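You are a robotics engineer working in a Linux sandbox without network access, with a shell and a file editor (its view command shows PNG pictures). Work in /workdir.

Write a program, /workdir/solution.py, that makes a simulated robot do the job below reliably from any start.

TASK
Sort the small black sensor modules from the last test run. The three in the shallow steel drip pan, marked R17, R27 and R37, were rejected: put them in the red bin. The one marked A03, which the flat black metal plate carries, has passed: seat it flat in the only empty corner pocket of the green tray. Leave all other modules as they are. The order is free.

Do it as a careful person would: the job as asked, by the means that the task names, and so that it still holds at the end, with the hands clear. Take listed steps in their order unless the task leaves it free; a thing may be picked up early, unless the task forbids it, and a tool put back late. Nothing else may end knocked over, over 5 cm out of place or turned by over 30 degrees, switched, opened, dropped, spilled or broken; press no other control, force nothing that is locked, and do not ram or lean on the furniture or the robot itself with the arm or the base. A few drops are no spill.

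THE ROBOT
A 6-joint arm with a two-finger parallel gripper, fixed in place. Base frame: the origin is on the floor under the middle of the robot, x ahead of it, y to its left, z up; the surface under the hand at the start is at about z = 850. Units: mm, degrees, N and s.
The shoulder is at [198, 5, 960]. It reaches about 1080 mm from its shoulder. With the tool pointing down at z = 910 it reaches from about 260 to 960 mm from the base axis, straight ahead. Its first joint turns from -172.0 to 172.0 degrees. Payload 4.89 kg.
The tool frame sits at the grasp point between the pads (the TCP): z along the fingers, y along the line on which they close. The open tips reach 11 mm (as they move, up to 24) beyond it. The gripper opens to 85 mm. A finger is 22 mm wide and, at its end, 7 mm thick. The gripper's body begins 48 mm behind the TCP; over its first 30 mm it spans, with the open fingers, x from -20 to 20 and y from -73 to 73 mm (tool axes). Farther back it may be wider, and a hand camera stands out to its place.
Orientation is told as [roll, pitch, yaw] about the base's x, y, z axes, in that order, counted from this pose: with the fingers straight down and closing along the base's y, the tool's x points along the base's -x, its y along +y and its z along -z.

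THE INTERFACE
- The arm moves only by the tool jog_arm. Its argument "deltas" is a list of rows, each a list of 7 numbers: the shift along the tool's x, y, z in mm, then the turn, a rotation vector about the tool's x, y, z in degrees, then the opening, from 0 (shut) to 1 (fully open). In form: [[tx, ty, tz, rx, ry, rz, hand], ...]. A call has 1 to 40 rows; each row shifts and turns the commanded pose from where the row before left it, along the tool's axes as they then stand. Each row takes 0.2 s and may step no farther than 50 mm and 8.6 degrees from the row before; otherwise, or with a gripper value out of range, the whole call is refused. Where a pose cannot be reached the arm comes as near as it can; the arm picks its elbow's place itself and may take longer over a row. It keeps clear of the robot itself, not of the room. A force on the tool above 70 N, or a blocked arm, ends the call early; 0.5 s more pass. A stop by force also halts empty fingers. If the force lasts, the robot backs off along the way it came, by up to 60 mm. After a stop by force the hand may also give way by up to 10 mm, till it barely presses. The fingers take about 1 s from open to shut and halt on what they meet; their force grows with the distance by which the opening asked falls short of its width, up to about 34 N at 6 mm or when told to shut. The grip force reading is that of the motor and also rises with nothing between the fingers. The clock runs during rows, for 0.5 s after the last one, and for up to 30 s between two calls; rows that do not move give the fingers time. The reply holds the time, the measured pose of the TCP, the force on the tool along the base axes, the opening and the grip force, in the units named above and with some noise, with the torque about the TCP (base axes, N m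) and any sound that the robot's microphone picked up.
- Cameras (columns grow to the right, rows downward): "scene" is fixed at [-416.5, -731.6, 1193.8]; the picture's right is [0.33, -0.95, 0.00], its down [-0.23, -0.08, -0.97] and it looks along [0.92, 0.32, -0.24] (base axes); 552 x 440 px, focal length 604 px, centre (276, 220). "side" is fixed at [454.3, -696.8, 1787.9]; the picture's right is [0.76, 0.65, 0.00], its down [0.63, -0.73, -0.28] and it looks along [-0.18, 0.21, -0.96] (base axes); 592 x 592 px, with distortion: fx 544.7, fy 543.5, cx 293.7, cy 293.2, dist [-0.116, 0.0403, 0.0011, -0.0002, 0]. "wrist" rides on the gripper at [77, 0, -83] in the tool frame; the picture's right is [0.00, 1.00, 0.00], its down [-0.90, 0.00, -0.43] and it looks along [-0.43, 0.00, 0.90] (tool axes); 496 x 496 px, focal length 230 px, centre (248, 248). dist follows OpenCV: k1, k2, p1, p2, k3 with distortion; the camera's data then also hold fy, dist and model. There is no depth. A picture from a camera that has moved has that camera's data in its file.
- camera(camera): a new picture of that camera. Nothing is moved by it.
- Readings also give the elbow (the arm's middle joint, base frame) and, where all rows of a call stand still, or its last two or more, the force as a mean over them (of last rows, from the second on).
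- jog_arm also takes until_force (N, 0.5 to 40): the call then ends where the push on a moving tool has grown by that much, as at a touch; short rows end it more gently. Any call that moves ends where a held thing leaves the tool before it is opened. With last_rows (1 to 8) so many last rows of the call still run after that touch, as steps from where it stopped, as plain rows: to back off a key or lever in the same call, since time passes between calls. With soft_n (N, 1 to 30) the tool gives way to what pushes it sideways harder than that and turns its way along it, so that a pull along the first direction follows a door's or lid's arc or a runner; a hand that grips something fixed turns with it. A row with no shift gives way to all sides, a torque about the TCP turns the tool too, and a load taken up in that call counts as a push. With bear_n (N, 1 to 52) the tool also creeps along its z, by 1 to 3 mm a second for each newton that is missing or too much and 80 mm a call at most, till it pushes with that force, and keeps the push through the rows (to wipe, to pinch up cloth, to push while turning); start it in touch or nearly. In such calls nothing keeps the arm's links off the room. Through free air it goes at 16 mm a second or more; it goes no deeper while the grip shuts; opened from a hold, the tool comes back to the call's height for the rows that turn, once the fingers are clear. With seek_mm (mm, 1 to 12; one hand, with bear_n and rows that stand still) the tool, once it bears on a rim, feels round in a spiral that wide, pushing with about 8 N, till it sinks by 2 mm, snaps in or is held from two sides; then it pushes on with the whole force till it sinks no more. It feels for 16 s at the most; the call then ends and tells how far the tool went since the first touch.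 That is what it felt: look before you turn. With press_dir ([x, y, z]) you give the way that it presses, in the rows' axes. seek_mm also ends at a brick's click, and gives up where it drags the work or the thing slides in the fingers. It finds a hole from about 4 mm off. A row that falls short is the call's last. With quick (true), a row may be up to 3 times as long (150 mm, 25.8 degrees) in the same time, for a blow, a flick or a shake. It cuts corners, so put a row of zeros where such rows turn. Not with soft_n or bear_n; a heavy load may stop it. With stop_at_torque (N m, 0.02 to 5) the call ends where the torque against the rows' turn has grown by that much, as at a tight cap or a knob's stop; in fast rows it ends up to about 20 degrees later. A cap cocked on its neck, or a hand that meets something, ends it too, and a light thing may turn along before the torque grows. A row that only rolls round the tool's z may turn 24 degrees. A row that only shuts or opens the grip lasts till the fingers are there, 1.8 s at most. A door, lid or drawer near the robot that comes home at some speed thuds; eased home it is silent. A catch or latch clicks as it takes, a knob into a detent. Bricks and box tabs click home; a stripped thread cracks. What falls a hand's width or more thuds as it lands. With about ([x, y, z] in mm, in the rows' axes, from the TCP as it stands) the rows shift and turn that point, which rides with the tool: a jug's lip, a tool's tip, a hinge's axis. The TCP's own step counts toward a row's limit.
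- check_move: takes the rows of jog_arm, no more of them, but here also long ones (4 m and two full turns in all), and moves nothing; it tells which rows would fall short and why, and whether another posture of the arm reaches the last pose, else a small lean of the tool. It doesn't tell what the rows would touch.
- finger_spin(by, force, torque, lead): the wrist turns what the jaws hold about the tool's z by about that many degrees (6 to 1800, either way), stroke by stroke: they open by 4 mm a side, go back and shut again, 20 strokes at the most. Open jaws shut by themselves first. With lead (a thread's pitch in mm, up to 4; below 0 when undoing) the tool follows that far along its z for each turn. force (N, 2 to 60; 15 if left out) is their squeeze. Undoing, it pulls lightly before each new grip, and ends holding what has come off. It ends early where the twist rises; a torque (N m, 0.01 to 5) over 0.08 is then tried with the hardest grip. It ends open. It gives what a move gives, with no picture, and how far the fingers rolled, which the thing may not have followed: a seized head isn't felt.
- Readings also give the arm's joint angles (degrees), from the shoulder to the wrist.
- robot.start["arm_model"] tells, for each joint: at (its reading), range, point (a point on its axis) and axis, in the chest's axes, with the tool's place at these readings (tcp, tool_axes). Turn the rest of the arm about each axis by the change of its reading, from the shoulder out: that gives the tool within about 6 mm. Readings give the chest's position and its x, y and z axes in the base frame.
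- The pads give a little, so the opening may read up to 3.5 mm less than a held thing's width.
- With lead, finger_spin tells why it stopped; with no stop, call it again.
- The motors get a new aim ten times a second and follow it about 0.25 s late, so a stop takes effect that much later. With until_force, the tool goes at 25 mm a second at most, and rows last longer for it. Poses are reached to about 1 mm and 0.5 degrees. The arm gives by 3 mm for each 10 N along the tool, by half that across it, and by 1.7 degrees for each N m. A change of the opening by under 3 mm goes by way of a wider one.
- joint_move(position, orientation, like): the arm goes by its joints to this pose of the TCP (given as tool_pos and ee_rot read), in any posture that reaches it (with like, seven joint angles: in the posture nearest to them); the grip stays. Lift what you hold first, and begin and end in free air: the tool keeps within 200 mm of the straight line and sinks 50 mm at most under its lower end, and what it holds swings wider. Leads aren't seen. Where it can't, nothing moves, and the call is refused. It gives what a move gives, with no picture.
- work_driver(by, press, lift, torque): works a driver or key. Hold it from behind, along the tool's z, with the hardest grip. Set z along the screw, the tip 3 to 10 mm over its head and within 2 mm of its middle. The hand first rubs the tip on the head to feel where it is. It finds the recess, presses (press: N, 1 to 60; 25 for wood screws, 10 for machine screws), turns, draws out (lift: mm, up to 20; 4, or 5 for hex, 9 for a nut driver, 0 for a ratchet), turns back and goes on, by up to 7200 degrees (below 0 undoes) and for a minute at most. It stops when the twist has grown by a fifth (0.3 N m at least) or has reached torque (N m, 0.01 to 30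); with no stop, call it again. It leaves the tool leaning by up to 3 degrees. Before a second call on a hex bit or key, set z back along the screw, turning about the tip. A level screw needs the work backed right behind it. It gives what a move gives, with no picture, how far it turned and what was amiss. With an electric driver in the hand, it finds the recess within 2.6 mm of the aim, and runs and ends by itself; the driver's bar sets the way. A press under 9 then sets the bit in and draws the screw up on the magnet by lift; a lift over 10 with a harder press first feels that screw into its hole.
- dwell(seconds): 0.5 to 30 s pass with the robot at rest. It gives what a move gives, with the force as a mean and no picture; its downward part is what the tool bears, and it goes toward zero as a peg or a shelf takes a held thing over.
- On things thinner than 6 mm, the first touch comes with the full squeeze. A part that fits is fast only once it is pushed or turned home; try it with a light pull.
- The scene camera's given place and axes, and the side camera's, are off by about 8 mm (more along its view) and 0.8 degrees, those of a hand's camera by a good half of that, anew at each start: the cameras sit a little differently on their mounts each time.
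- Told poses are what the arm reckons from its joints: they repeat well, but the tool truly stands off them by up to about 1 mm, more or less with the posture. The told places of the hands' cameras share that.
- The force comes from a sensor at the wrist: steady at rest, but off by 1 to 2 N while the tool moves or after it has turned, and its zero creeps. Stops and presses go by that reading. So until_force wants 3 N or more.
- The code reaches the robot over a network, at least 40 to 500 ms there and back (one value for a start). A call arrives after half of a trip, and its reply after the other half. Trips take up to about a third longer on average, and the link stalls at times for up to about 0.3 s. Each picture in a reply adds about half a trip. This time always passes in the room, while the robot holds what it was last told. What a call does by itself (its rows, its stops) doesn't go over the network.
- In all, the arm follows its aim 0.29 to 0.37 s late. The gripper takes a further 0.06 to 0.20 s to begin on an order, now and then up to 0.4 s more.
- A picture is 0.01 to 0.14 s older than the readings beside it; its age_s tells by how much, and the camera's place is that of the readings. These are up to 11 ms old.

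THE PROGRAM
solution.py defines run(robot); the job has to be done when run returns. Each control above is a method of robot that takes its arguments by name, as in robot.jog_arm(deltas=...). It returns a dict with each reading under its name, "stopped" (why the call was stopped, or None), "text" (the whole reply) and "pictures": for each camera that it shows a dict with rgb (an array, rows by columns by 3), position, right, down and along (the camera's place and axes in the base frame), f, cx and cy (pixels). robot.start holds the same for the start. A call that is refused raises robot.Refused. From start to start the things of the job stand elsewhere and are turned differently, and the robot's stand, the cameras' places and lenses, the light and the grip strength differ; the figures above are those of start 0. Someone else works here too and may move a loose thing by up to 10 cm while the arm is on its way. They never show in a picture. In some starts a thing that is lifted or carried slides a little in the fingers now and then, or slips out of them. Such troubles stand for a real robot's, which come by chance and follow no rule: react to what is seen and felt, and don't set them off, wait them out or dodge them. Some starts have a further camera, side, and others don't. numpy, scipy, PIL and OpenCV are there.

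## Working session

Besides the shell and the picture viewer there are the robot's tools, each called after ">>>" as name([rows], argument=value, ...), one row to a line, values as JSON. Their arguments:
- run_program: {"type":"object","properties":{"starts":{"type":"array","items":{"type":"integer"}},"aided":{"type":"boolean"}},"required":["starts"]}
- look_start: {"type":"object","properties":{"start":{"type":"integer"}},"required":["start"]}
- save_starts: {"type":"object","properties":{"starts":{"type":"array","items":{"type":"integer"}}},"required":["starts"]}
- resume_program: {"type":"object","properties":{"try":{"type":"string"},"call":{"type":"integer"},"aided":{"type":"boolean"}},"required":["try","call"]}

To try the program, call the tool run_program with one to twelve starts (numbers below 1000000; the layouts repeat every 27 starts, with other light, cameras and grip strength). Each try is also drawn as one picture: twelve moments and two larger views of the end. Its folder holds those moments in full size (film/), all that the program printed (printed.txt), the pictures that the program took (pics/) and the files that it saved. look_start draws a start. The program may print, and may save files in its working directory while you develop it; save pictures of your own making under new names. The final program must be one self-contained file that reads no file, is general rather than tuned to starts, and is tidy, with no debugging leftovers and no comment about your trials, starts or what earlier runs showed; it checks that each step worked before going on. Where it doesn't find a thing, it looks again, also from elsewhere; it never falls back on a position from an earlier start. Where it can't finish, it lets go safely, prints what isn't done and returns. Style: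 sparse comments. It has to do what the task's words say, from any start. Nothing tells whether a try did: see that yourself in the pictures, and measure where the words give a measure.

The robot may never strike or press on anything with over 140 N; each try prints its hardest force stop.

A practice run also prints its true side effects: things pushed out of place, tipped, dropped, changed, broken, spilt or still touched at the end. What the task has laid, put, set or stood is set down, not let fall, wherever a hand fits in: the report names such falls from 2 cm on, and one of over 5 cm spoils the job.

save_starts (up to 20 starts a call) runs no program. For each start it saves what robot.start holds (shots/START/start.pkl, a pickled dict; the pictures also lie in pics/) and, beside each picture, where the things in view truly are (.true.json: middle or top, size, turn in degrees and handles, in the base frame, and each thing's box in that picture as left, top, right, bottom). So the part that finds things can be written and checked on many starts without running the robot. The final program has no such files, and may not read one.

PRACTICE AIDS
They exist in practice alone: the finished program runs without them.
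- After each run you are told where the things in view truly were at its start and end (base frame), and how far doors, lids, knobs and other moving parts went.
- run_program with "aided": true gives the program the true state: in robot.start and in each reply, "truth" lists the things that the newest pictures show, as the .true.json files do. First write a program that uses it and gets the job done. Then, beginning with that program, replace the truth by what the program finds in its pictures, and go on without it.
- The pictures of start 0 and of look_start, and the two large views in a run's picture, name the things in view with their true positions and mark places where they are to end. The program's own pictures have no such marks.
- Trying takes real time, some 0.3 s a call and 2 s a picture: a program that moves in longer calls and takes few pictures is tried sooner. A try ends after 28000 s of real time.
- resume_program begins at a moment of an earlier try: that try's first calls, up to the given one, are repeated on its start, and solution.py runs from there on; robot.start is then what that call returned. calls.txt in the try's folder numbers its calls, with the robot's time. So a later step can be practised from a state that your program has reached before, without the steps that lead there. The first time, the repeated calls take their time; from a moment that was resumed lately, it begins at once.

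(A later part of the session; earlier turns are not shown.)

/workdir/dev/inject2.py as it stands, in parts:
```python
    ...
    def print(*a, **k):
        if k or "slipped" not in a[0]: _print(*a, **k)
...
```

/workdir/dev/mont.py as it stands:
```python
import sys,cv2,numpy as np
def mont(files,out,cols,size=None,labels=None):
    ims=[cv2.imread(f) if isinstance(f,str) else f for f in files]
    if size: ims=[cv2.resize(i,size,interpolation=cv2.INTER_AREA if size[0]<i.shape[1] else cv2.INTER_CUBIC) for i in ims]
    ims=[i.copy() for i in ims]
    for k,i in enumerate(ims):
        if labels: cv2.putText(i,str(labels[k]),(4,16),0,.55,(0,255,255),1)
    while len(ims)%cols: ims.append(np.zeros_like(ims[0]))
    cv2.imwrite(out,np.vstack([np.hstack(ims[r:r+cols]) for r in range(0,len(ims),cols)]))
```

View /tmp/m.png

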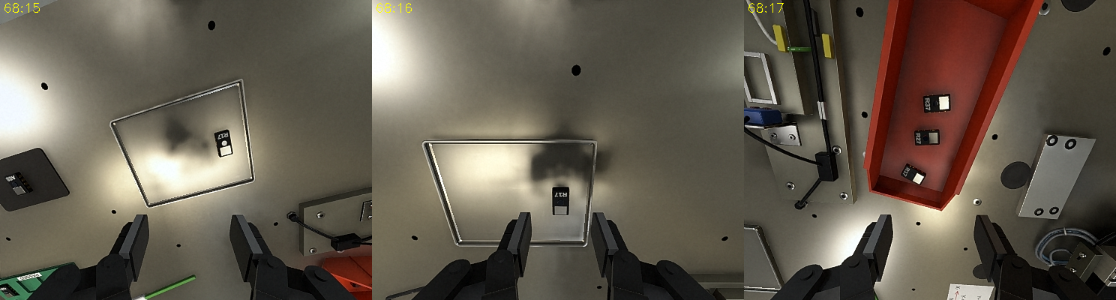

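>>> run_program(starts=[1021,20354,48113,77777,130009,250671,333338,412950,568204,690017,804462,951230])

```text
start 1021: the program ran to its end; ended at 181 s after 95 calls; force stops 0; side effects: none; picture: runs/020_start1021/film.png
truly, at the start (base frame, mm): rejected sensor module middle [403.0, -375.0, 858.0], turned -135.0 degrees; red reject bin middle [851.0, -436.0, 875.0], turned 72.0 degrees; rejected sensor module middle [382.0, -410.0, 858.0], turned -135.0 degrees; rejected sensor module middle [339.0, -424.0, 858.0], turned -135.0 degrees; sensor module middle [219.0, -530.0, 857.0], turned -135.0 degrees; green tray front left pocket top [306.0, -668.0, 853.0], turned -135.0 degrees; black shim plate middle [219.0, -530.0, 851.0], turned -135.0 degrees
truly, at the end (base frame, mm): rejected sensor module middle [834.0, -462.0, 857.0], turned -109.0 degrees; red reject bin middle [851.0, -434.0, 875.0], turned 72.0 degrees; rejected sensor module middle [852.0, -433.0, 857.0], turned -94.0 degrees; rejected sensor module middle [822.0, -495.0, 857.0], turned -109.0 degrees; sensor module middle [306.0, -669.0, 857.0], turned -135.0 degrees; green tray front left pocket top [306.0, -668.0, 853.0], turned -135.0 degrees; sensor module middle [337.0, -749.0, 857.0], turned -135.0 degrees; sensor module middle [362.0, -724.0, 857.0], turned -135.0 degrees; sensor module middle [311.0, -775.0, 857.0], turned -135.0 degrees; green module tray middle [296.0, -734.0, 854.0], turned -135.0 degrees; sensor module middle [286.0, -800.0, 857.0], turned -135.0 degrees; sensor module middle [229.0, -744.0, 857.0], turned -135.0 degrees; antistatic dust brush middle [347.0, -820.0, 854.0], turned -123.0 degrees; hex key middle [382.0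, -608.0, 852.0], turned -115.0 degrees; sensor module middle [238.0, -848.0, 857.0], turned -135.0 degrees; sensor module middle [210.0, -819.0, 857.0], turned -135.0 degrees
truly, parts that move: left station flow knob turns from 0 (shut) to 270 (open) degrees: 0 at the start, 0 to 0 on the way, 0 at the end; left station pusher slides from 0 (shut) to 24 (open) mm: 0 at the start, 0 to 0 on the way, 0 at the end; top drawer slides from 0 (shut) to 380 (open) mm: 0 at the start, 0 to 0 on the way, 0 at the end; left station micrometer knob turns from 0 (shut) to 4320 (open) degrees: 0 at the start, 0 to 0 on the way, 0 at the end
Done: the rejected modules are in the red bin and A03 is seated in the green tray.

start 20354: the program ran to its end; ended at 198 s after 94 calls; force stops 0; side effects: none; picture: runs/020_start20354/film.png
truly, at the start (base frame, mm): rejected sensor module middle [368.0, -410.0, 858.0], turned -135.0 degrees; red reject bin middle [843.0, -481.0, 875.0], turned 73.0 degrees; rejected sensor module middle [347.0, -445.0, 858.0], turned -135.0 degrees; rejected sensor module middle [304.0, -460.0, 858.0], turned -135.0 degrees; sensor module middle [184.0, -566.0, 857.0], turned -135.0 degrees; green tray front left pocket top [270.0, -703.0, 853.0], turned -135.0 degrees; steel drip pan middle [339.0, -438.0, 854.0], turned -135.0 degrees; black shim plate middle [184.0, -566.0, 851.0], turned -135.0 degrees; hex key middle [347.0, -643.0, 852.0], turned -115.0 degrees
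truly, at the end (base frame, mm): rejected sensor module middle [843.0, -496.0, 857.0], turned -95.0 degrees; red reject bin middle [843.0, -480.0, 875.0], turned 73.0 degrees; rejected sensor module middle [850.0, -462.0, 857.0], turned -95.0 degrees; rejected sensor module middle [844.0, -531.0, 857.0], turned -79.0 degrees; sensor module middle [270.0, -703.0, 857.0], turned -135.0 degrees; green tray front left pocket top [270.0, -703.0, 853.0], turned -135.0 degrees; sensor module middle [301.0, -785.0, 857.0], turned -135.0 degrees; sensor module middle [327.0, -759.0, 857.0], turned -135.0 degrees; sensor module middle [276.0, -810.0, 857.0], turned -135.0 degrees; green module tray middle [260.0, -769.0, 854.0], turned -135.0 degrees; sensor module middle [250.0, -836.0, 857.0], turned -135.0 degrees; sensor module middle [194.0, -779.0, 857.0], turned -135.0 degrees; antistatic dust brush middle [311.0, -856.0, 854.0], turned -123.0 degrees; hex key middle [347.0, -643.0, 852.0], turned -115.0 degrees; sensor module middle [203.0, -883.0, 857.0], turned -135.0 degrees; sensor module middle [175.0, -855.0, 857.0], turned -135.0 degrees
truly, parts that move: left station flow knob turns from 0 (shut) to 270 (open) degrees: 0 at the start, 0 to 0 on the way, 0 at the end; left station pusher slides from 0 (shut) to 24 (open) mm: 0 at the start, 0 to 0 on the way, 0 at the end; top drawer slides from 0 (shut) to 380 (open) mm: 0 at the start, 0 to 0 on the way, 0 at the end; middle drawer slides from 0 (shut) to 380 (open) mm: 0 at the start, 0 to 0 on the way, 0 at the end; left station micrometer knob turns from 0 (shut) to 4320 (open) degrees: 0 at the start, 0 to 0 on the way, 0 at the end
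Done: the rejected modules are in the red bin and A03 is seated in the green tray.

start 48113: the program ran to its end; ended at 170 s after 92 calls; force stops 0; side effects: none; picture: runs/020_start48113/film.png
truly, at the start (base frame, mm): rejected sensor module middle [438.0, -410.0, 858.0], turned -135.0 degrees; red reject bin middle [673.0, -590.0, 875.0], turned 6.0 degrees; rejected sensor module middle [417.0, -445.0, 858.0], turned -135.0 degrees; rejected sensor module middle [375.0, -460.0, 858.0], turned -135.0 degrees; sensor module middle [255.0, -566.0, 857.0], turned -135.0 degrees; green tray front left pocket top [341.0, -703.0, 853.0], turned -135.0 degrees; steel drip pan middle [410.0, -438.0, 854.0], turned -135.0 degrees; black shim plate middle [255.0, -566.0, 851.0], turned -135.0 degrees; hex key middle [417.0, -643.0, 852.0], turned -115.0 degrees; foam swab middle [488.0, -662.0, 854.0], turned -120.0 degrees; sensor module middle [397.0, -759.0, 857.0], turned -135.0 degrees; green module tray middle [331.0, -769.0, 854.0], turned -135.0 degrees; sensor module middle [265.0, -779.0, 857.0], turned -135.0 degrees; sensor module middle [372.0, -785.0, 857.0], turned -135.0 degrees; sensor module middle [346.0, -810.0, 857.0], turned -135.0 degrees; sensor module middle [321.0, -836.0, 857.0], turned -135.0 degrees
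truly, at the end (base frame, mm): rejected sensor module middle [681.0, -589.0, 857.0], turned -151.0 degrees; red reject bin middle [673.0, -590.0, 875.0], turned 6.0 degrees; rejected sensor module middle [643.0, -593.0, 857.0], turned -150.0 degrees; rejected sensor module middle [720.0, -577.0, 857.0], turned 175.0 degrees; sensor module middle [341.0, -702.0, 857.0], turned -135.0 degrees; green tray front left pocket top [341.0, -703.0, 853.0], turned -135.0 degrees; sensor module middle [372.0, -785.0, 857.0], turned -135.0 degrees; sensor module middle [397.0, -759.0, 857.0], turned -135.0 degrees; sensor module middle [347.0, -810.0, 857.0], turned -135.0 degrees; green module tray middle [331.0, -769.0, 854.0], turned -135.0 degrees; sensor module middle [321.0, -836.0, 857.0], turned -135.0 degrees; sensor module middle [265.0, -779.0, 857.0], turned -135.0 degrees; antistatic dust brush middle [382.0, -856.0, 854.0], turned -123.0 degrees; hex key middle [417.0, -643.0, 852.0], turned -115.0 degrees; foam swab middle [488.0, -662.0, 854.0], turned -120.0 degrees; sensor module middle [274.0, -883.0, 857.0], turned -135.0 degrees
truly, parts that move: top drawer slides from 0 (shut) to 380 (open) mm: 0 at the start, 0 to 0 on the way, 0 at the end; left station flow knob turns from 0 (shut) to 270 (open) degrees: 0 at the start, 0 to 0 on the way, 0 at the end; right station flow knob turns from 0 (shut) to 270 (open) degrees: 0 at the start, 0 to 0 on the way, 0 at the end; left station pusher slides from 0 (shut) to 24 (open) mm: 0 at the start, 0 to 0 on the way, 0 at the end
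Done: the rejected modules are in the red bin and A03 is seated in the green tray.

start 77777: the program ran to its end; ended at 186 s after 98 calls; force stops 0; side effects: none; picture: runs/020_start77777/film.png
truly, at the start (base frame, mm): rejected sensor module middle [368.0, -481.0, 858.0], turned -135.0 degrees; red reject bin middle [615.0, -715.0, 875.0], turned -105.0 degrees; rejected sensor module middle [347.0, -516.0, 858.0], turned -135.0 degrees; rejected sensor module middle [304.0, -530.0, 858.0], turned -135.0 degrees; sensor module middle [184.0, -636.0, 857.0], turned -135.0 degrees; green tray front left pocket top [270.0, -774.0, 853.0], turned -135.0 degrees; steel drip pan middle [340.0, -509.0, 854.0], turned -135.0 degrees; black shim plate middle [184.0, -636.0, 851.0], turned -135.0 degrees
truly, at the end (base frame, mm): rejected sensor module middle [616.0, -721.0, 857.0], turned -126.0 degrees; red reject bin middle [615.0, -714.0, 875.0], turned -105.0 degrees; rejected sensor module middle [622.0, -683.0, 857.0], turned -125.0 degrees; rejected sensor module middle [598.0, -754.0, 857.0], turned -113.0 degrees; sensor module middle [271.0, -773.0, 857.0], turned -135.0 degrees; green tray front left pocket top [270.0, -774.0, 853.0], turned -135.0 degrees; sensor module middle [301.0, -856.0, 857.0], turned -135.0 degrees; sensor module middle [327.0, -830.0, 857.0], turned -135.0 degrees; sensor module middle [276.0, -881.0, 857.0], turned -135.0 degrees; green module tray middle [260.0, -840.0, 854.0], turned -135.0 degrees; sensor module middle [250.0, -907.0, 857.0], turned -135.0 degrees; sensor module middle [194.0, -850.0, 857.0], turned -135.0 degrees; antistatic dust brush middle [311.0, -926.0, 854.0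], turned -123.0 degrees; hex key middle [347.0, -714.0, 852.0], turned -115.0 degrees; sensor module middle [203.0, -954.0, 857.0], turned -135.0 degrees; sensor module middle [175.0, -926.0, 857.0], turned -135.0 degrees
truly, parts that move: left station flow knob turns from 0 (shut) to 270 (open) degrees: 0 at the start, 0 to 0 on the way, 0 at the end; top drawer slides from 0 (shut) to 380 (open) mm: 0 at the start, 0 to 0 on the way, 0 at the end; left station pusher slides from 0 (shut) to 24 (open) mm: 0 at the start, 0 to 0 on the way, 0 at the end; left station micrometer knob turns from 0 (shut) to 4320 (open) degrees: 0 at the start, 0 to 0 on the way, 0 at the end; right station flow knob turns from 0 (shut) to 270 (open) degrees: 0 at the start, 0 to 0 on the way, 0 at the end
Trying again: a module is no longer where it was seen.
Done: the rejected modules are in the red bin and A03 is seated in the green tray.

start 130009: the program ran to its end; ended at 193 s after 92 calls; force stops 0; side effects: none; picture: runs/020_start130009/film.png
truly, at the start (base frame, mm): rejected sensor module middle [297.0, -410.0, 858.0], turned -135.0 degrees; red reject bin middle [525.0, -625.0, 875.0], turned -122.0 degrees; rejected sensor module middle [276.0, -445.0, 858.0], turned -135.0 degrees; rejected sensor module middle [233.0, -460.0, 858.0], turned -135.0 degrees; sensor module middle [113.0, -566.0, 857.0], turned -135.0 degrees; green tray front left pocket top [200.0, -703.0, 853.0], turned -135.0 degrees; steel drip pan middle [269.0, -438.0, 854.0], turned -135.0 degrees; black shim plate middle [113.0, -566.0, 851.0], turned -135.0 degrees; hex key middle [276.0, -643.0, 852.0], turned -115.0 degrees; foam swab middle [347.0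, -662.0, 854.0], turned -120.0 degrees; sensor module middle [256.0, -759.0, 857.0], turned -135.0 degrees; green module tray middle [190.0, -769.0, 854.0], turned -135.0 degrees; sensor module middle [231.0, -785.0, 857.0], turned -135.0 degrees; sensor module middle [123.0, -779.0, 857.0], turned -135.0 degrees; sensor module middle [205.0, -810.0, 857.0], turned -135.0 degrees
truly, at the end (base frame, mm): rejected sensor module middle [513.0, -635.0, 857.0], turned -126.0 degrees; red reject bin middle [525.0, -625.0, 875.0], turned -122.0 degrees; rejected sensor module middle [493.0, -664.0, 857.0], turned -129.0 degrees; rejected sensor module middle [529.0, -605.0, 857.0], turned -126.0 degrees; sensor module middle [200.0, -703.0, 857.0], turned -134.0 degrees; green tray front left pocket top [200.0, -703.0, 853.0], turned -135.0 degrees; sensor module middle [231.0, -785.0, 857.0], turned -135.0 degrees; sensor module middle [205.0, -810.0, 857.0], turned -135.0 degrees; sensor module middle [256.0, -759.0, 857.0], turned -135.0 degrees; green module tray middle [190.0, -769.0, 854.0], turned -135.0 degrees; sensor module middle [180.0, -836.0, 857.0], turned -135.0 degrees; sensor module middle [123.0, -779.0, 857.0], turned -135.0 degrees; antistatic dust brush middle [241.0, -856.0, 854.0], turned -123.0 degrees; sensor module middle [132.0, -883.0, 857.0], turned -135.0 degrees; sensor module middle [104.0, -855.0, 857.0], turned -135.0 degrees; hex key middle [276.0, -643.0, 852.0], turned -115.0 degrees
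truly, parts that move: left station flow knob turns from 0 (shut) to 270 (open) degrees: 0 at the start, 0 to 0 on the way, 0 at the end; top drawer slides from 0 (shut) to 380 (open) mm: 0 at the start, 0 to 0 on the way, 0 at the end; left station micrometer knob turns from 0 (shut) to 4320 (open) degrees: 0 at the start, 0 to 0 on the way, 0 at the end; middle drawer slides from 0 (shut) to 380 (open) mm: 0 at the start, 0 to 0 on the way, 0 at the end; right station flow knob turns from 0 (shut) to 270 (open) degrees: 0 at the start, 0 to 0 on the way, 0 at the end
Done: the rejected modules are in the red bin and A03 is seated in the green tray.

start 250671: the program ran to its end; ended at 251 s after 111 calls; force stops 0; side effects: none; picture: runs/020_start250671/film.png
truly, at the start (base frame, mm): rejected sensor module middle [438.0, -410.0, 858.0], turned -135.0 degrees; red reject bin middle [912.0, -476.0, 875.0], turned 164.0 degrees; rejected sensor module middle [417.0, -445.0, 858.0], turned -135.0 degrees; rejected sensor module middle [375.0, -460.0, 858.0], turned -135.0 degrees; sensor module middle [255.0, -566.0, 857.0], turned -135.0 degrees; green tray front left pocket top [341.0, -703.0, 853.0], turned -135.0 degrees; steel drip pan middle [410.0, -438.0, 854.0], turned -135.0 degrees
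truly, at the end (base frame, mm): rejected sensor module middle [876.0, -469.0, 857.0], turned -89.0 degrees; red reject bin middle [912.0, -476.0, 875.0], turned 164.0 degrees; rejected sensor module middle [937.0, -493.0, 857.0], turned 148.0 degrees; rejected sensor module middle [911.0, -476.0, 857.0], turned -170.0 degrees; sensor module middle [342.0, -704.0, 857.0], turned -135.0 degrees; green tray front left pocket top [341.0, -703.0, 853.0], turned -135.0 degrees; sensor module middle [372.0, -785.0, 857.0], turned -135.0 degrees; sensor module middle [397.0, -759.0, 857.0], turned -135.0 degrees; sensor module middle [346.0, -810.0, 857.0], turned -135.0 degrees; green module tray middle [331.0, -769.0, 854.0], turned -135.0 degrees; sensor module middle [321.0, -836.0, 857.0], turned -135.0 degrees; sensor module middle [265.0, -780.0, 857.0], turned -135.0 degrees; antistatic dust brush middle [382.0, -856.0, 854.0], turned -123.0 degrees; hex key middle [417.0, -643.0, 852.0], turned -115.0 degrees; sensor module middle [274.0, -883.0, 857.0], turned -135.0 degrees; foam swab middle [488.0, -662.0, 854.0], turned -120.0 degrees
truly, parts that move: left station flow knob turns from 0 (shut) to 270 (open) degrees: 0 at the start, 0 to 0 on the way, 0 at the end; left station pusher slides from 0 (shut) to 24 (open) mm: 0 at the start, 0 to 0 on the way, 0 at the end; left station micrometer knob turns from 0 (shut) to 4320 (open) degrees: 0 at the start, 0 to 0 on the way, 0 at the end
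Trying again: the module slipped out of the fingers.
Trying again: a module is no longer where it was seen.
Done: the rejected modules are in the red bin and A03 is seated in the green tray.

start 333338: the program ran to its end; ended at 182 s after 95 calls; force stops 0; side effects: none; picture: runs/020_start333338/film.png
truly, at the start (base frame, mm): rejected sensor module middle [368.0, -410.0, 858.0], turned -135.0 degrees; red reject bin middle [843.0, -481.0, 875.0], turned 73.0 degrees; rejected sensor module middle [347.0, -445.0, 858.0], turned -135.0 degrees; rejected sensor module middle [304.0, -460.0, 858.0], turned -135.0 degrees; sensor module middle [184.0, -566.0, 857.0], turned -135.0 degrees; green tray front left pocket top [270.0, -703.0, 853.0], turned -135.0 degrees; steel drip pan middle [339.0, -438.0, 854.0], turned -135.0 degrees; black shim plate middle [184.0, -566.0, 851.0], turned -135.0 degrees; hex key middle [347.0, -643.0, 852.0], turned -115.0 degrees; foam swab middle [417.0, -662.0, 854.0], turned -120.0 degrees
truly, at the end (base frame, mm): rejected sensor module middle [853.0, -465.0, 857.0], turned -96.0 degrees; red reject bin middle [843.0, -481.0, 875.0], turned 73.0 degrees; rejected sensor module middle [841.0, -499.0, 857.0], turned -95.0 degrees; rejected sensor module middle [847.0, -531.0, 857.0], turned -93.0 degrees; sensor module middle [270.0, -703.0, 857.0], turned -135.0 degrees; green tray front left pocket top [270.0, -703.0, 853.0], turned -135.0 degrees; sensor module middle [301.0, -785.0, 857.0], turned -135.0 degrees; sensor module middle [327.0, -759.0, 857.0], turned -135.0 degrees; sensor module middle [276.0, -810.0, 857.0], turned -135.0 degrees; green module tray middle [260.0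, -769.0, 854.0], turned -135.0 degrees; sensor module middle [250.0, -836.0, 857.0], turned -135.0 degrees; sensor module middle [194.0, -779.0, 857.0], turned -135.0 degrees; antistatic dust brush middle [311.0, -856.0, 854.0], turned -123.0 degrees; hex key middle [347.0, -643.0, 852.0], turned -115.0 degrees; sensor module middle [203.0, -883.0, 857.0], turned -135.0 degrees; sensor module middle [175.0, -855.0, 857.0], turned -135.0 degrees
truly, parts that move: left station flow knob turns from 0 (shut) to 270 (open) degrees: 0 at the start, 0 to 0 on the way, 0 at the end; left station pusher slides from 0 (shut) to 24 (open) mm: 0 at the start, 0 to 0 on the way, 0 at the end; top drawer slides from 0 (shut) to 380 (open) mm: 0 at the start, 0 to 0 on the way, 0 at the end; middle drawer slides from 0 (shut) to 380 (open) mm: 0 at the start, 0 to 0 on the way, 0 at the end; left station micrometer knob turns from 0 (shut) to 4320 (open) degrees: 0 at the start, 0 to 0 on the way, 0 at the end
Done: the rejected modules are in the red bin and A03 is seated in the green tray.

start 412950: the program ran to its end; ended at 212 s after 92 calls; force stops 0; side effects: none; picture: runs/020_start412950/film.png
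truly, at the start (base frame, mm): rejected sensor module middle [403.0, -445.0, 858.0], turned -135.0 degrees; red reject bin middle [613.0, -762.0, 875.0], turned 55.0 degrees; rejected sensor module middle [382.0, -481.0, 858.0], turned -135.0 degrees; rejected sensor module middle [340.0, -495.0, 858.0], turned -135.0 degrees; sensor module middle [219.0, -601.0, 857.0], turned -135.0 degrees; green tray front left pocket top [306.0, -738.0, 853.0], turned -135.0 degrees; black shim plate middle [219.0, -601.0, 851.0], turned -135.0 degrees; steel drip pan middle [375.0, -474.0, 854.0], turned -135.0 degrees
truly, at the end (base frame, mm): rejected sensor module middle [605.0, -776.0, 857.0], turned -125.0 degrees; red reject bin middle [613.0, -762.0, 875.0], turned 55.0 degrees; rejected sensor module middle [600.0, -811.0, 857.0], turned -110.0 degrees; rejected sensor module middle [631.0, -753.0, 857.0], turned -139.0 degrees; sensor module middle [305.0, -738.0, 857.0], turned -135.0 degrees; green tray front left pocket top [306.0, -738.0, 853.0], turned -135.0 degrees; sensor module middle [337.0, -820.0, 857.0], turned -135.0 degrees; sensor module middle [362.0, -795.0, 857.0], turned -135.0 degrees; sensor module middle [311.0, -845.0, 857.0], turned -135.0 degrees; green module tray middle [296.0, -805.0, 854.0], turned -135.0 degrees; sensor module middle [286.0, -871.0, 857.0], turned -135.0 degrees; sensor module middle [229.0, -815.0, 857.0], turned -135.0 degrees; antistatic dust brush middle [347.0, -891.0, 854.0], turned -123.0 degrees; hex key middle [382.0, -679.0, 852.0], turned -115.0 degrees; sensor module middle [238.0, -918.0, 857.0], turned -135.0 degrees; sensor module middle [210.0, -890.0, 857.0], turned -135.0 degrees
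truly, parts that move: left station flow knob turns from 0 (shut) to 270 (open) degrees: 0 at the start, 0 to 0 on the way, 0 at the end; right station flow knob turns from 0 (shut) to 270 (open) degrees: 0 at the start, 0 to 0 on the way, 0 at the end; top drawer slides from 0 (shut) to 380 (open) mm: 0 at the start, 0 to 0 on the way, 0 at the end; left station micrometer knob turns from 0 (shut) to 4320 (open) degrees: 0 at the start, 0 to 0 on the way, 0 at the end; left station pusher slides from 0 (shut) to 24 (open) mm: 0 at the start, 0 to 0 on the way, 0 at the end; middle drawer slides from 0 (shut) to 380 (open) mm: 0 at the start, 0 to 0 on the way, 0 at the end
Done: the rejected modules are in the red bin and A03 is seated in the green tray.

start 568204: the program ran to its end; ended at 188 s after 98 calls; force stops 0; side effects: none; picture: runs/020_start568204/film.png
truly, at the start (base frame, mm): rejected sensor module middle [332.0, -375.0, 858.0], turned -135.0 degrees; red reject bin middle [541.0, -542.0, 875.0], turned 18.0 degrees; rejected sensor module middle [311.0, -410.0, 858.0], turned -135.0 degrees; rejected sensor module middle [269.0, -424.0, 858.0], turned -135.0 degrees; sensor module middle [149.0, -530.0, 857.0], turned -135.0 degrees; green tray front left pocket top [235.0, -668.0, 853.0], turned -135.0 degrees; red main switch middle [3.0, -939.0, 905.0], turned to 90.0 degrees (shut 0.0, open 90.0); blue air valve middle [-41.0, -983.0, 905.0], turned to 90.0 degrees (shut 0.0, open 90.0); sensor module middle [35.0, -868.0, 857.0], turned -135.0 degrees; sensor module middle [60.0, -842.0, 857.0], turned -135.0 degrees; sensor module middle [86.0, -817.0, 857.0], turned -135.0 degrees; black reservoir valve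 middle [-85.0, -1027.0, 905.0], turned to 0.0 degrees (shut 0.0, open 90.0); sensor module middle [63.0, -896.0, 857.0], turned -135.0 degrees; sensor module middle [111.0, -791.0, 857.0], turned -135.0 degrees; sensor module middle [89.0, -870.0, 857.0], turned -135.0 degrees; black module tray middle [101.0, -858.0, 854.0], turned -135.0 degrees
truly, at the end (base frame, mm): rejected sensor module middle [509.0, -549.0, 857.0], turned -151.0 degrees; red reject bin middle [541.0, -542.0, 875.0], turned 18.0 degrees; rejected sensor module middle [542.0, -538.0, 857.0], turned -151.0 degrees; rejected sensor module middle [582.0, -538.0, 857.0], turned -76.0 degrees; sensor module middle [236.0, -667.0, 857.0], turned -135.0 degrees; green tray front left pocket top [235.0, -668.0, 853.0], turned -135.0 degrees; sensor module middle [266.0, -749.0, 857.0], turned -135.0 degrees; sensor module middle [291.0, -724.0, 857.0], turned -135.0 degrees; sensor module middle [240.0, -775.0, 857.0], turned -135.0 degrees; green module tray middle [225.0, -734.0, 854.0], turned -135.0 degrees; sensor module middle [215.0, -800.0, 857.0], turned -135.0 degrees; sensor module middle [159.0, -744.0, 857.0], turned -135.0 degrees; antistatic dust brush middle [276.0, -820.0, 854.0], turned -123.0 degrees; hex key middle [311.0, -608.0, 852.0], turned -115.0 degrees; sensor module middle [168.0, -848.0, 857.0], turned -135.0 degrees; sensor module middle [139.0, -820.0, 857.0], turned -135.0 degrees
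truly, parts that move: red main switch turns from 0 (shut) to 90 (open) degrees: 90 at the start, 90 to 90 on the way, 90 at the end; blue air valve turns from 0 (shut) to 90 (open) degrees: 90 at the start, 90 to 90 on the way, 90 at the end; black reservoir valve turns from 0 (shut) to 90 (open) degrees: 0 at the start, 0 to 0 on the way, 0 at the end; top drawer slides from 0 (shut) to 380 (open) mm: 0 at the start, 0 to 0 on the way, 0 at the end; left station flow knob turns from 0 (shut) to 270 (open) degrees: 0 at the start, 0 to 0 on the way, 0 at the end; middle drawer slides from 0 (shut) to 380 (open) mm: 0 at the start, 0 to 0 on the way, 0 at the end; left station pusher slides from 0 (shut) to 24 (open) mm: 0 at the start, 0 to 0 on the way, 0 at the end; left station micrometer knob turns from 0 (shut) to 4320 (open) degrees: 0 at the start, 0 to 0 on the way, 0 at the end
Trying again: a module is no longer where it was seen.
Done: the rejected modules are in the red bin and A03 is seated in the green tray.

start 690017: the program ran to its end; ended at 212 s after 96 calls; force stops 0; side effects: none; picture: runs/020_start690017/film.png
truly, at the start (base frame, mm): rejected sensor module middle [438.0, -410.0, 858.0], turned -135.0 degrees; red reject bin middle [947.0, -443.0, 875.0], turned 118.0 degrees; rejected sensor module middle [417.0, -445.0, 858.0], turned -135.0 degrees; rejected sensor module middle [375.0, -460.0, 858.0], turned -135.0 degrees; sensor module middle [255.0, -566.0, 857.0], turned -135.0 degrees; green tray front left pocket top [341.0, -703.0, 853.0], turned -135.0 degrees; steel drip pan middle [410.0, -438.0, 854.0], turned -135.0 degrees
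truly, at the end (base frame, mm): rejected sensor module middle [949.0, -445.0, 857.0], turned -75.0 degrees; red reject bin middle [947.0, -443.0, 875.0], turned 118.0 degrees; rejected sensor module middle [947.0, -413.0, 857.0], turned -132.0 degrees; rejected sensor module middle [976.0, -474.0, 857.0], turned -61.0 degrees; sensor module middle [343.0, -703.0, 857.0], turned -135.0 degrees; green tray front left pocket top [341.0, -703.0, 853.0], turned -135.0 degrees; sensor module middle [372.0, -784.0, 857.0], turned -135.0 degrees; sensor module middle [397.0, -759.0, 857.0], turned -135.0 degrees; sensor module middle [346.0, -810.0, 857.0], turned -135.0 degrees; green module tray middle [331.0, -769.0, 854.0], turned -135.0 degrees; sensor module middle [321.0, -835.0, 857.0], turned -135.0 degrees; sensor module middle [265.0, -779.0, 857.0], turned -135.0 degrees; antistatic dust brush middle [382.0, -856.0, 854.0], turned -123.0 degrees; hex key middle [417.0, -643.0, 852.0], turned -115.0 degrees; sensor module middle [274.0, -883.0, 857.0], turned -135.0 degrees; sensor module middle [246.0, -855.0, 857.0], turned -135.0 degrees
truly, parts that move: left station flow knob turns from 0 (shut) to 270 (open) degrees: 0 at the start, 0 to 0 on the way, 0 at the end; left station pusher slides from 0 (shut) to 24 (open) mm: 0 at the start, 0 to 0 on the way, 0 at the end; top drawer slides from 0 (shut) to 380 (open) mm: 0 at the start, 0 to 0 on the way, 0 at the end; middle drawer slides from 0 (shut) to 380 (open) mm: 0 at the start, 0 to 0 on the way, 0 at the end
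Done: the rejected modules are in the red bin and A03 is seated in the green tray.

start 804462: the program ran to its end; ended at 184 s after 93 calls; force stops 0; side effects: none; picture: runs/020_start804462/film.png
truly, at the start (base frame, mm): rejected sensor module middle [368.0, -410.0, 858.0], turned -135.0 degrees; red reject bin middle [715.0, -539.0, 875.0], turned -157.0 degrees; rejected sensor module middle [347.0, -445.0, 858.0], turned -135.0 degrees; rejected sensor module middle [304.0, -460.0, 858.0], turned -135.0 degrees; sensor module middle [184.0, -566.0, 857.0], turned -135.0 degrees; green tray front left pocket top [270.0, -703.0, 853.0], turned -135.0 degrees; steel drip pan middle [339.0, -438.0, 854.0], turned -135.0 degrees
truly, at the end (base frame, mm): rejected sensor module middle [696.0, -548.0, 857.0], turned -136.0 degrees; red reject bin middle [715.0, -539.0, 875.0], turned -157.0 degrees; rejected sensor module middle [729.0, -534.0, 857.0], turned -135.0 degrees; rejected sensor module middle [759.0, -517.0, 857.0], turned -134.0 degrees; sensor module middle [272.0, -703.0, 857.0], turned -135.0 degrees; green tray front left pocket top [270.0, -703.0, 853.0], turned -135.0 degrees; sensor module middle [301.0, -785.0, 857.0], turned -135.0 degrees; sensor module middle [327.0, -759.0, 857.0], turned -135.0 degrees; sensor module middle [276.0, -810.0, 857.0], turned -135.0 degrees; green module tray middle [260.0, -769.0, 854.0], turned -135.0 degrees; sensor module middle [250.0, -836.0, 857.0], turned -135.0 degrees; sensor module middle [194.0, -779.0, 857.0], turned -135.0 degrees; antistatic dust brush middle [311.0, -856.0, 854.0], turned -123.0 degrees; hex key middle [347.0, -643.0, 852.0], turned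 -115.0 degrees; sensor module middle [203.0, -883.0, 857.0], turned -135.0 degrees; sensor module middle [175.0, -855.0, 857.0], turned -135.0 degrees
truly, parts that move: left station flow knob turns from 0 (shut) to 270 (open) degrees: 0 at the start, 0 to 0 on the way, 0 at the end; left station pusher slides from 0 (shut) to 24 (open) mm: 0 at the start, 0 to 0 on the way, 0 at the end; left station micrometer knob turns from 0 (shut) to 4320 (open) degrees: 0 at the start, 0 to 0 on the way, 0 at the end
Done: the rejected modules are in the red bin and A03 is seated in the green tray.

start 951230: the program ran to its end; ended at 192 s after 94 calls; force stops 0; side effects: none; picture: runs/020_start951230/film.png
truly, at the start (base frame, mm): rejected sensor module middle [332.0, -375.0, 858.0], turned -135.0 degrees; red reject bin middle [556.0, -665.0, 875.0], turned 141.0 degrees; rejected sensor module middle [311.0, -410.0, 858.0], turned -135.0 degrees; rejected sensor module middle [269.0, -424.0, 858.0], turned -135.0 degrees; sensor module middle [149.0, -530.0, 857.0], turned -135.0 degrees; green tray front left pocket top [235.0, -668.0, 853.0], turned -135.0 degrees; steel drip pan middle [304.0, -403.0, 854.0], turned -135.0 degrees
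truly, at the end (base frame, mm): rejected sensor module middle [539.0, -650.0, 857.0], turned 164.0 degrees; red reject bin middle [555.0, -664.0, 875.0], turned 141.0 degrees; rejected sensor module middle [597.0, -689.0, 857.0], turned 148.0 degrees; rejected sensor module middle [565.0, -674.0, 857.0], turned 163.0 degrees; sensor module middle [235.0, -668.0, 857.0], turned -135.0 degrees; green tray front left pocket top [235.0, -668.0, 853.0], turned -135.0 degrees; sensor module middle [266.0, -749.0, 857.0], turned -135.0 degrees; sensor module middle [291.0, -724.0, 857.0], turned -135.0 degrees; sensor module middle [240.0, -775.0, 857.0], turned -135.0 degrees; green module tray middle [225.0, -734.0, 854.0], turned -135.0 degrees; sensor module middle [215.0, -800.0, 857.0], turned -135.0 degrees; sensor module middle [159.0, -744.0, 857.0], turned -135.0 degrees; antistatic dust brush middle [276.0, -820.0, 854.0], turned -123.0 degrees; hex key middle [311.0, -608.0, 852.0], turned -115.0 degrees; sensor module middle [168.0, -848.0, 857.0], turned -135.0 degrees; sensor module middle [139.0, -820.0, 857.0], turned -135.0 degrees
truly, parts that move: left station flow knob turns from 0 (shut) to 270 (open) degrees: 0 at the start, 0 to 0 on the way, 0 at the end; top drawer slides from 0 (shut) to 380 (open) mm: 0 at the start, 0 to 0 on the way, 0 at the end; middle drawer slides from 0 (shut) to 380 (open) mm: 0 at the start, 0 to 0 on the way, 0 at the end; left station micrometer knob turns from 0 (shut) to 4320 (open) degrees: 0 at the start, 0 to 0 on the way, 0 at the end; right station flow knob turns from 0 (shut) to 270 (open) degrees: 0 at the start, 0 to 0 on the way, 0 at the end; left station pusher slides from 0 (shut) to 24 (open) mm: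 0 at the start, 0 to 0 on the way, 0 at the end
Done: the rejected modules are in the red bin and A03 is seated in the green tray.
```

```bash
cd /workdir/dev; python - <<'E'
import numpy as np
R={1021:((851,-434,72),[(834,-462),(852,-433),(822,-495)]),20354:((843,-480,73),[(843,-496),(850,-462),(844,-531)]),
48113:((673,-590,6),[(681,-589),(643,-593),(720,-577)]),77777:((615,-714,-105),[(616,-721),(622,-683),(598,-754)]),
130009:((525,-625,-122),[(513,-635),(493,-664),(529,-605)]),250671:((912,-476,164),[(876,-469),(937,-493),(911,-476)]),
333338:((843,-481,73),[(853,-465),(841,-499),(847,-531)]),412950:((613,-762,55),[(605,-776),(600,-811),(631,-753)]),
568204:((541,-542,18),[(509,-549),(542,-538),(582,-538)]),690017:((947,-443,118),[(949,-445),(947,-413),(976,-474)]),
804462:((715,-539,-157),[(696,-548),(729,-534),(759,-517)]),951230:((555,-664,141),[(539,-650),(597,-689),(565,-674)])}
for s,((x,y,a),M) in R.items():
    c,n=np.cos(np.radians(a)),np.sin(np.radians(a)); print(s,abs((np.array(M)-(x,y))@np.array([[c,-n],[n,c]])).max(0).round(),end=' | ')
E
echo; grep -c 'no longer' ../runs/0{19,20}_*/printed.txt | grep -v ':0' | wc -l; grep -l slipped ../runs/0{19,20}_*/printed.txt; cmp final_v1.py ../solution.py && echo same; python - <<'E'
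import glob,cv2
from mont import mont
F=sorted(glob.glob('../runs/020_start250671/pics/*wrist.png'))[1:]
K=range(7,23)
mont([cv2.resize(cv2.imread(F[k])[:400],None,fx=.5,fy=.5) for k in K],'/tmp/m.png',6,None,[str(k) for k in K])
E
```

```text
1021 [67.  9.] | 20354 [48. 16.] | 48113 [48.  8.] | 77777 [43.  6.] | 130009 [50.  7.] | 250671 [37.  9.] | 333338 [47. 18.] | 412950 [48. 17.] | 568204 [40.  9.] | 690017 [41. 14.] | 804462 [49.  3.] | 951230 [48.  7.] | 
7
../runs/019_start68/printed.txt
../runs/020_start250671/printed.txt
same
```

View /tmp/m.png

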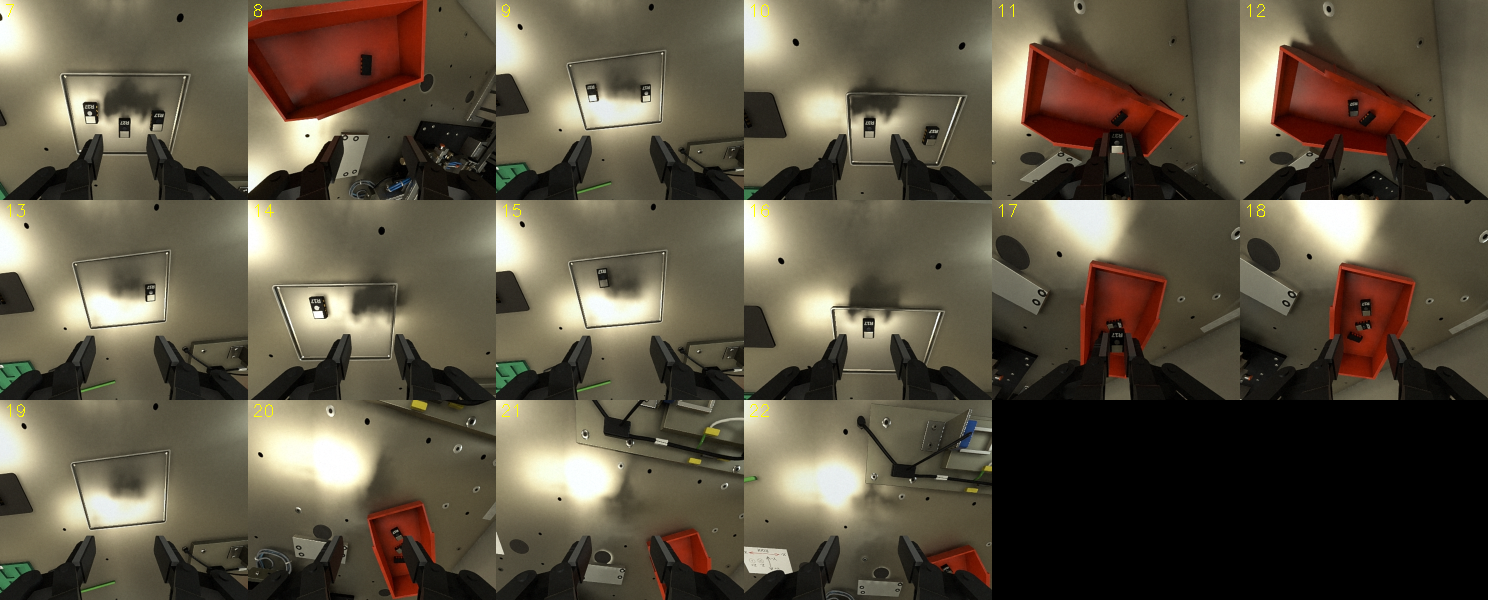

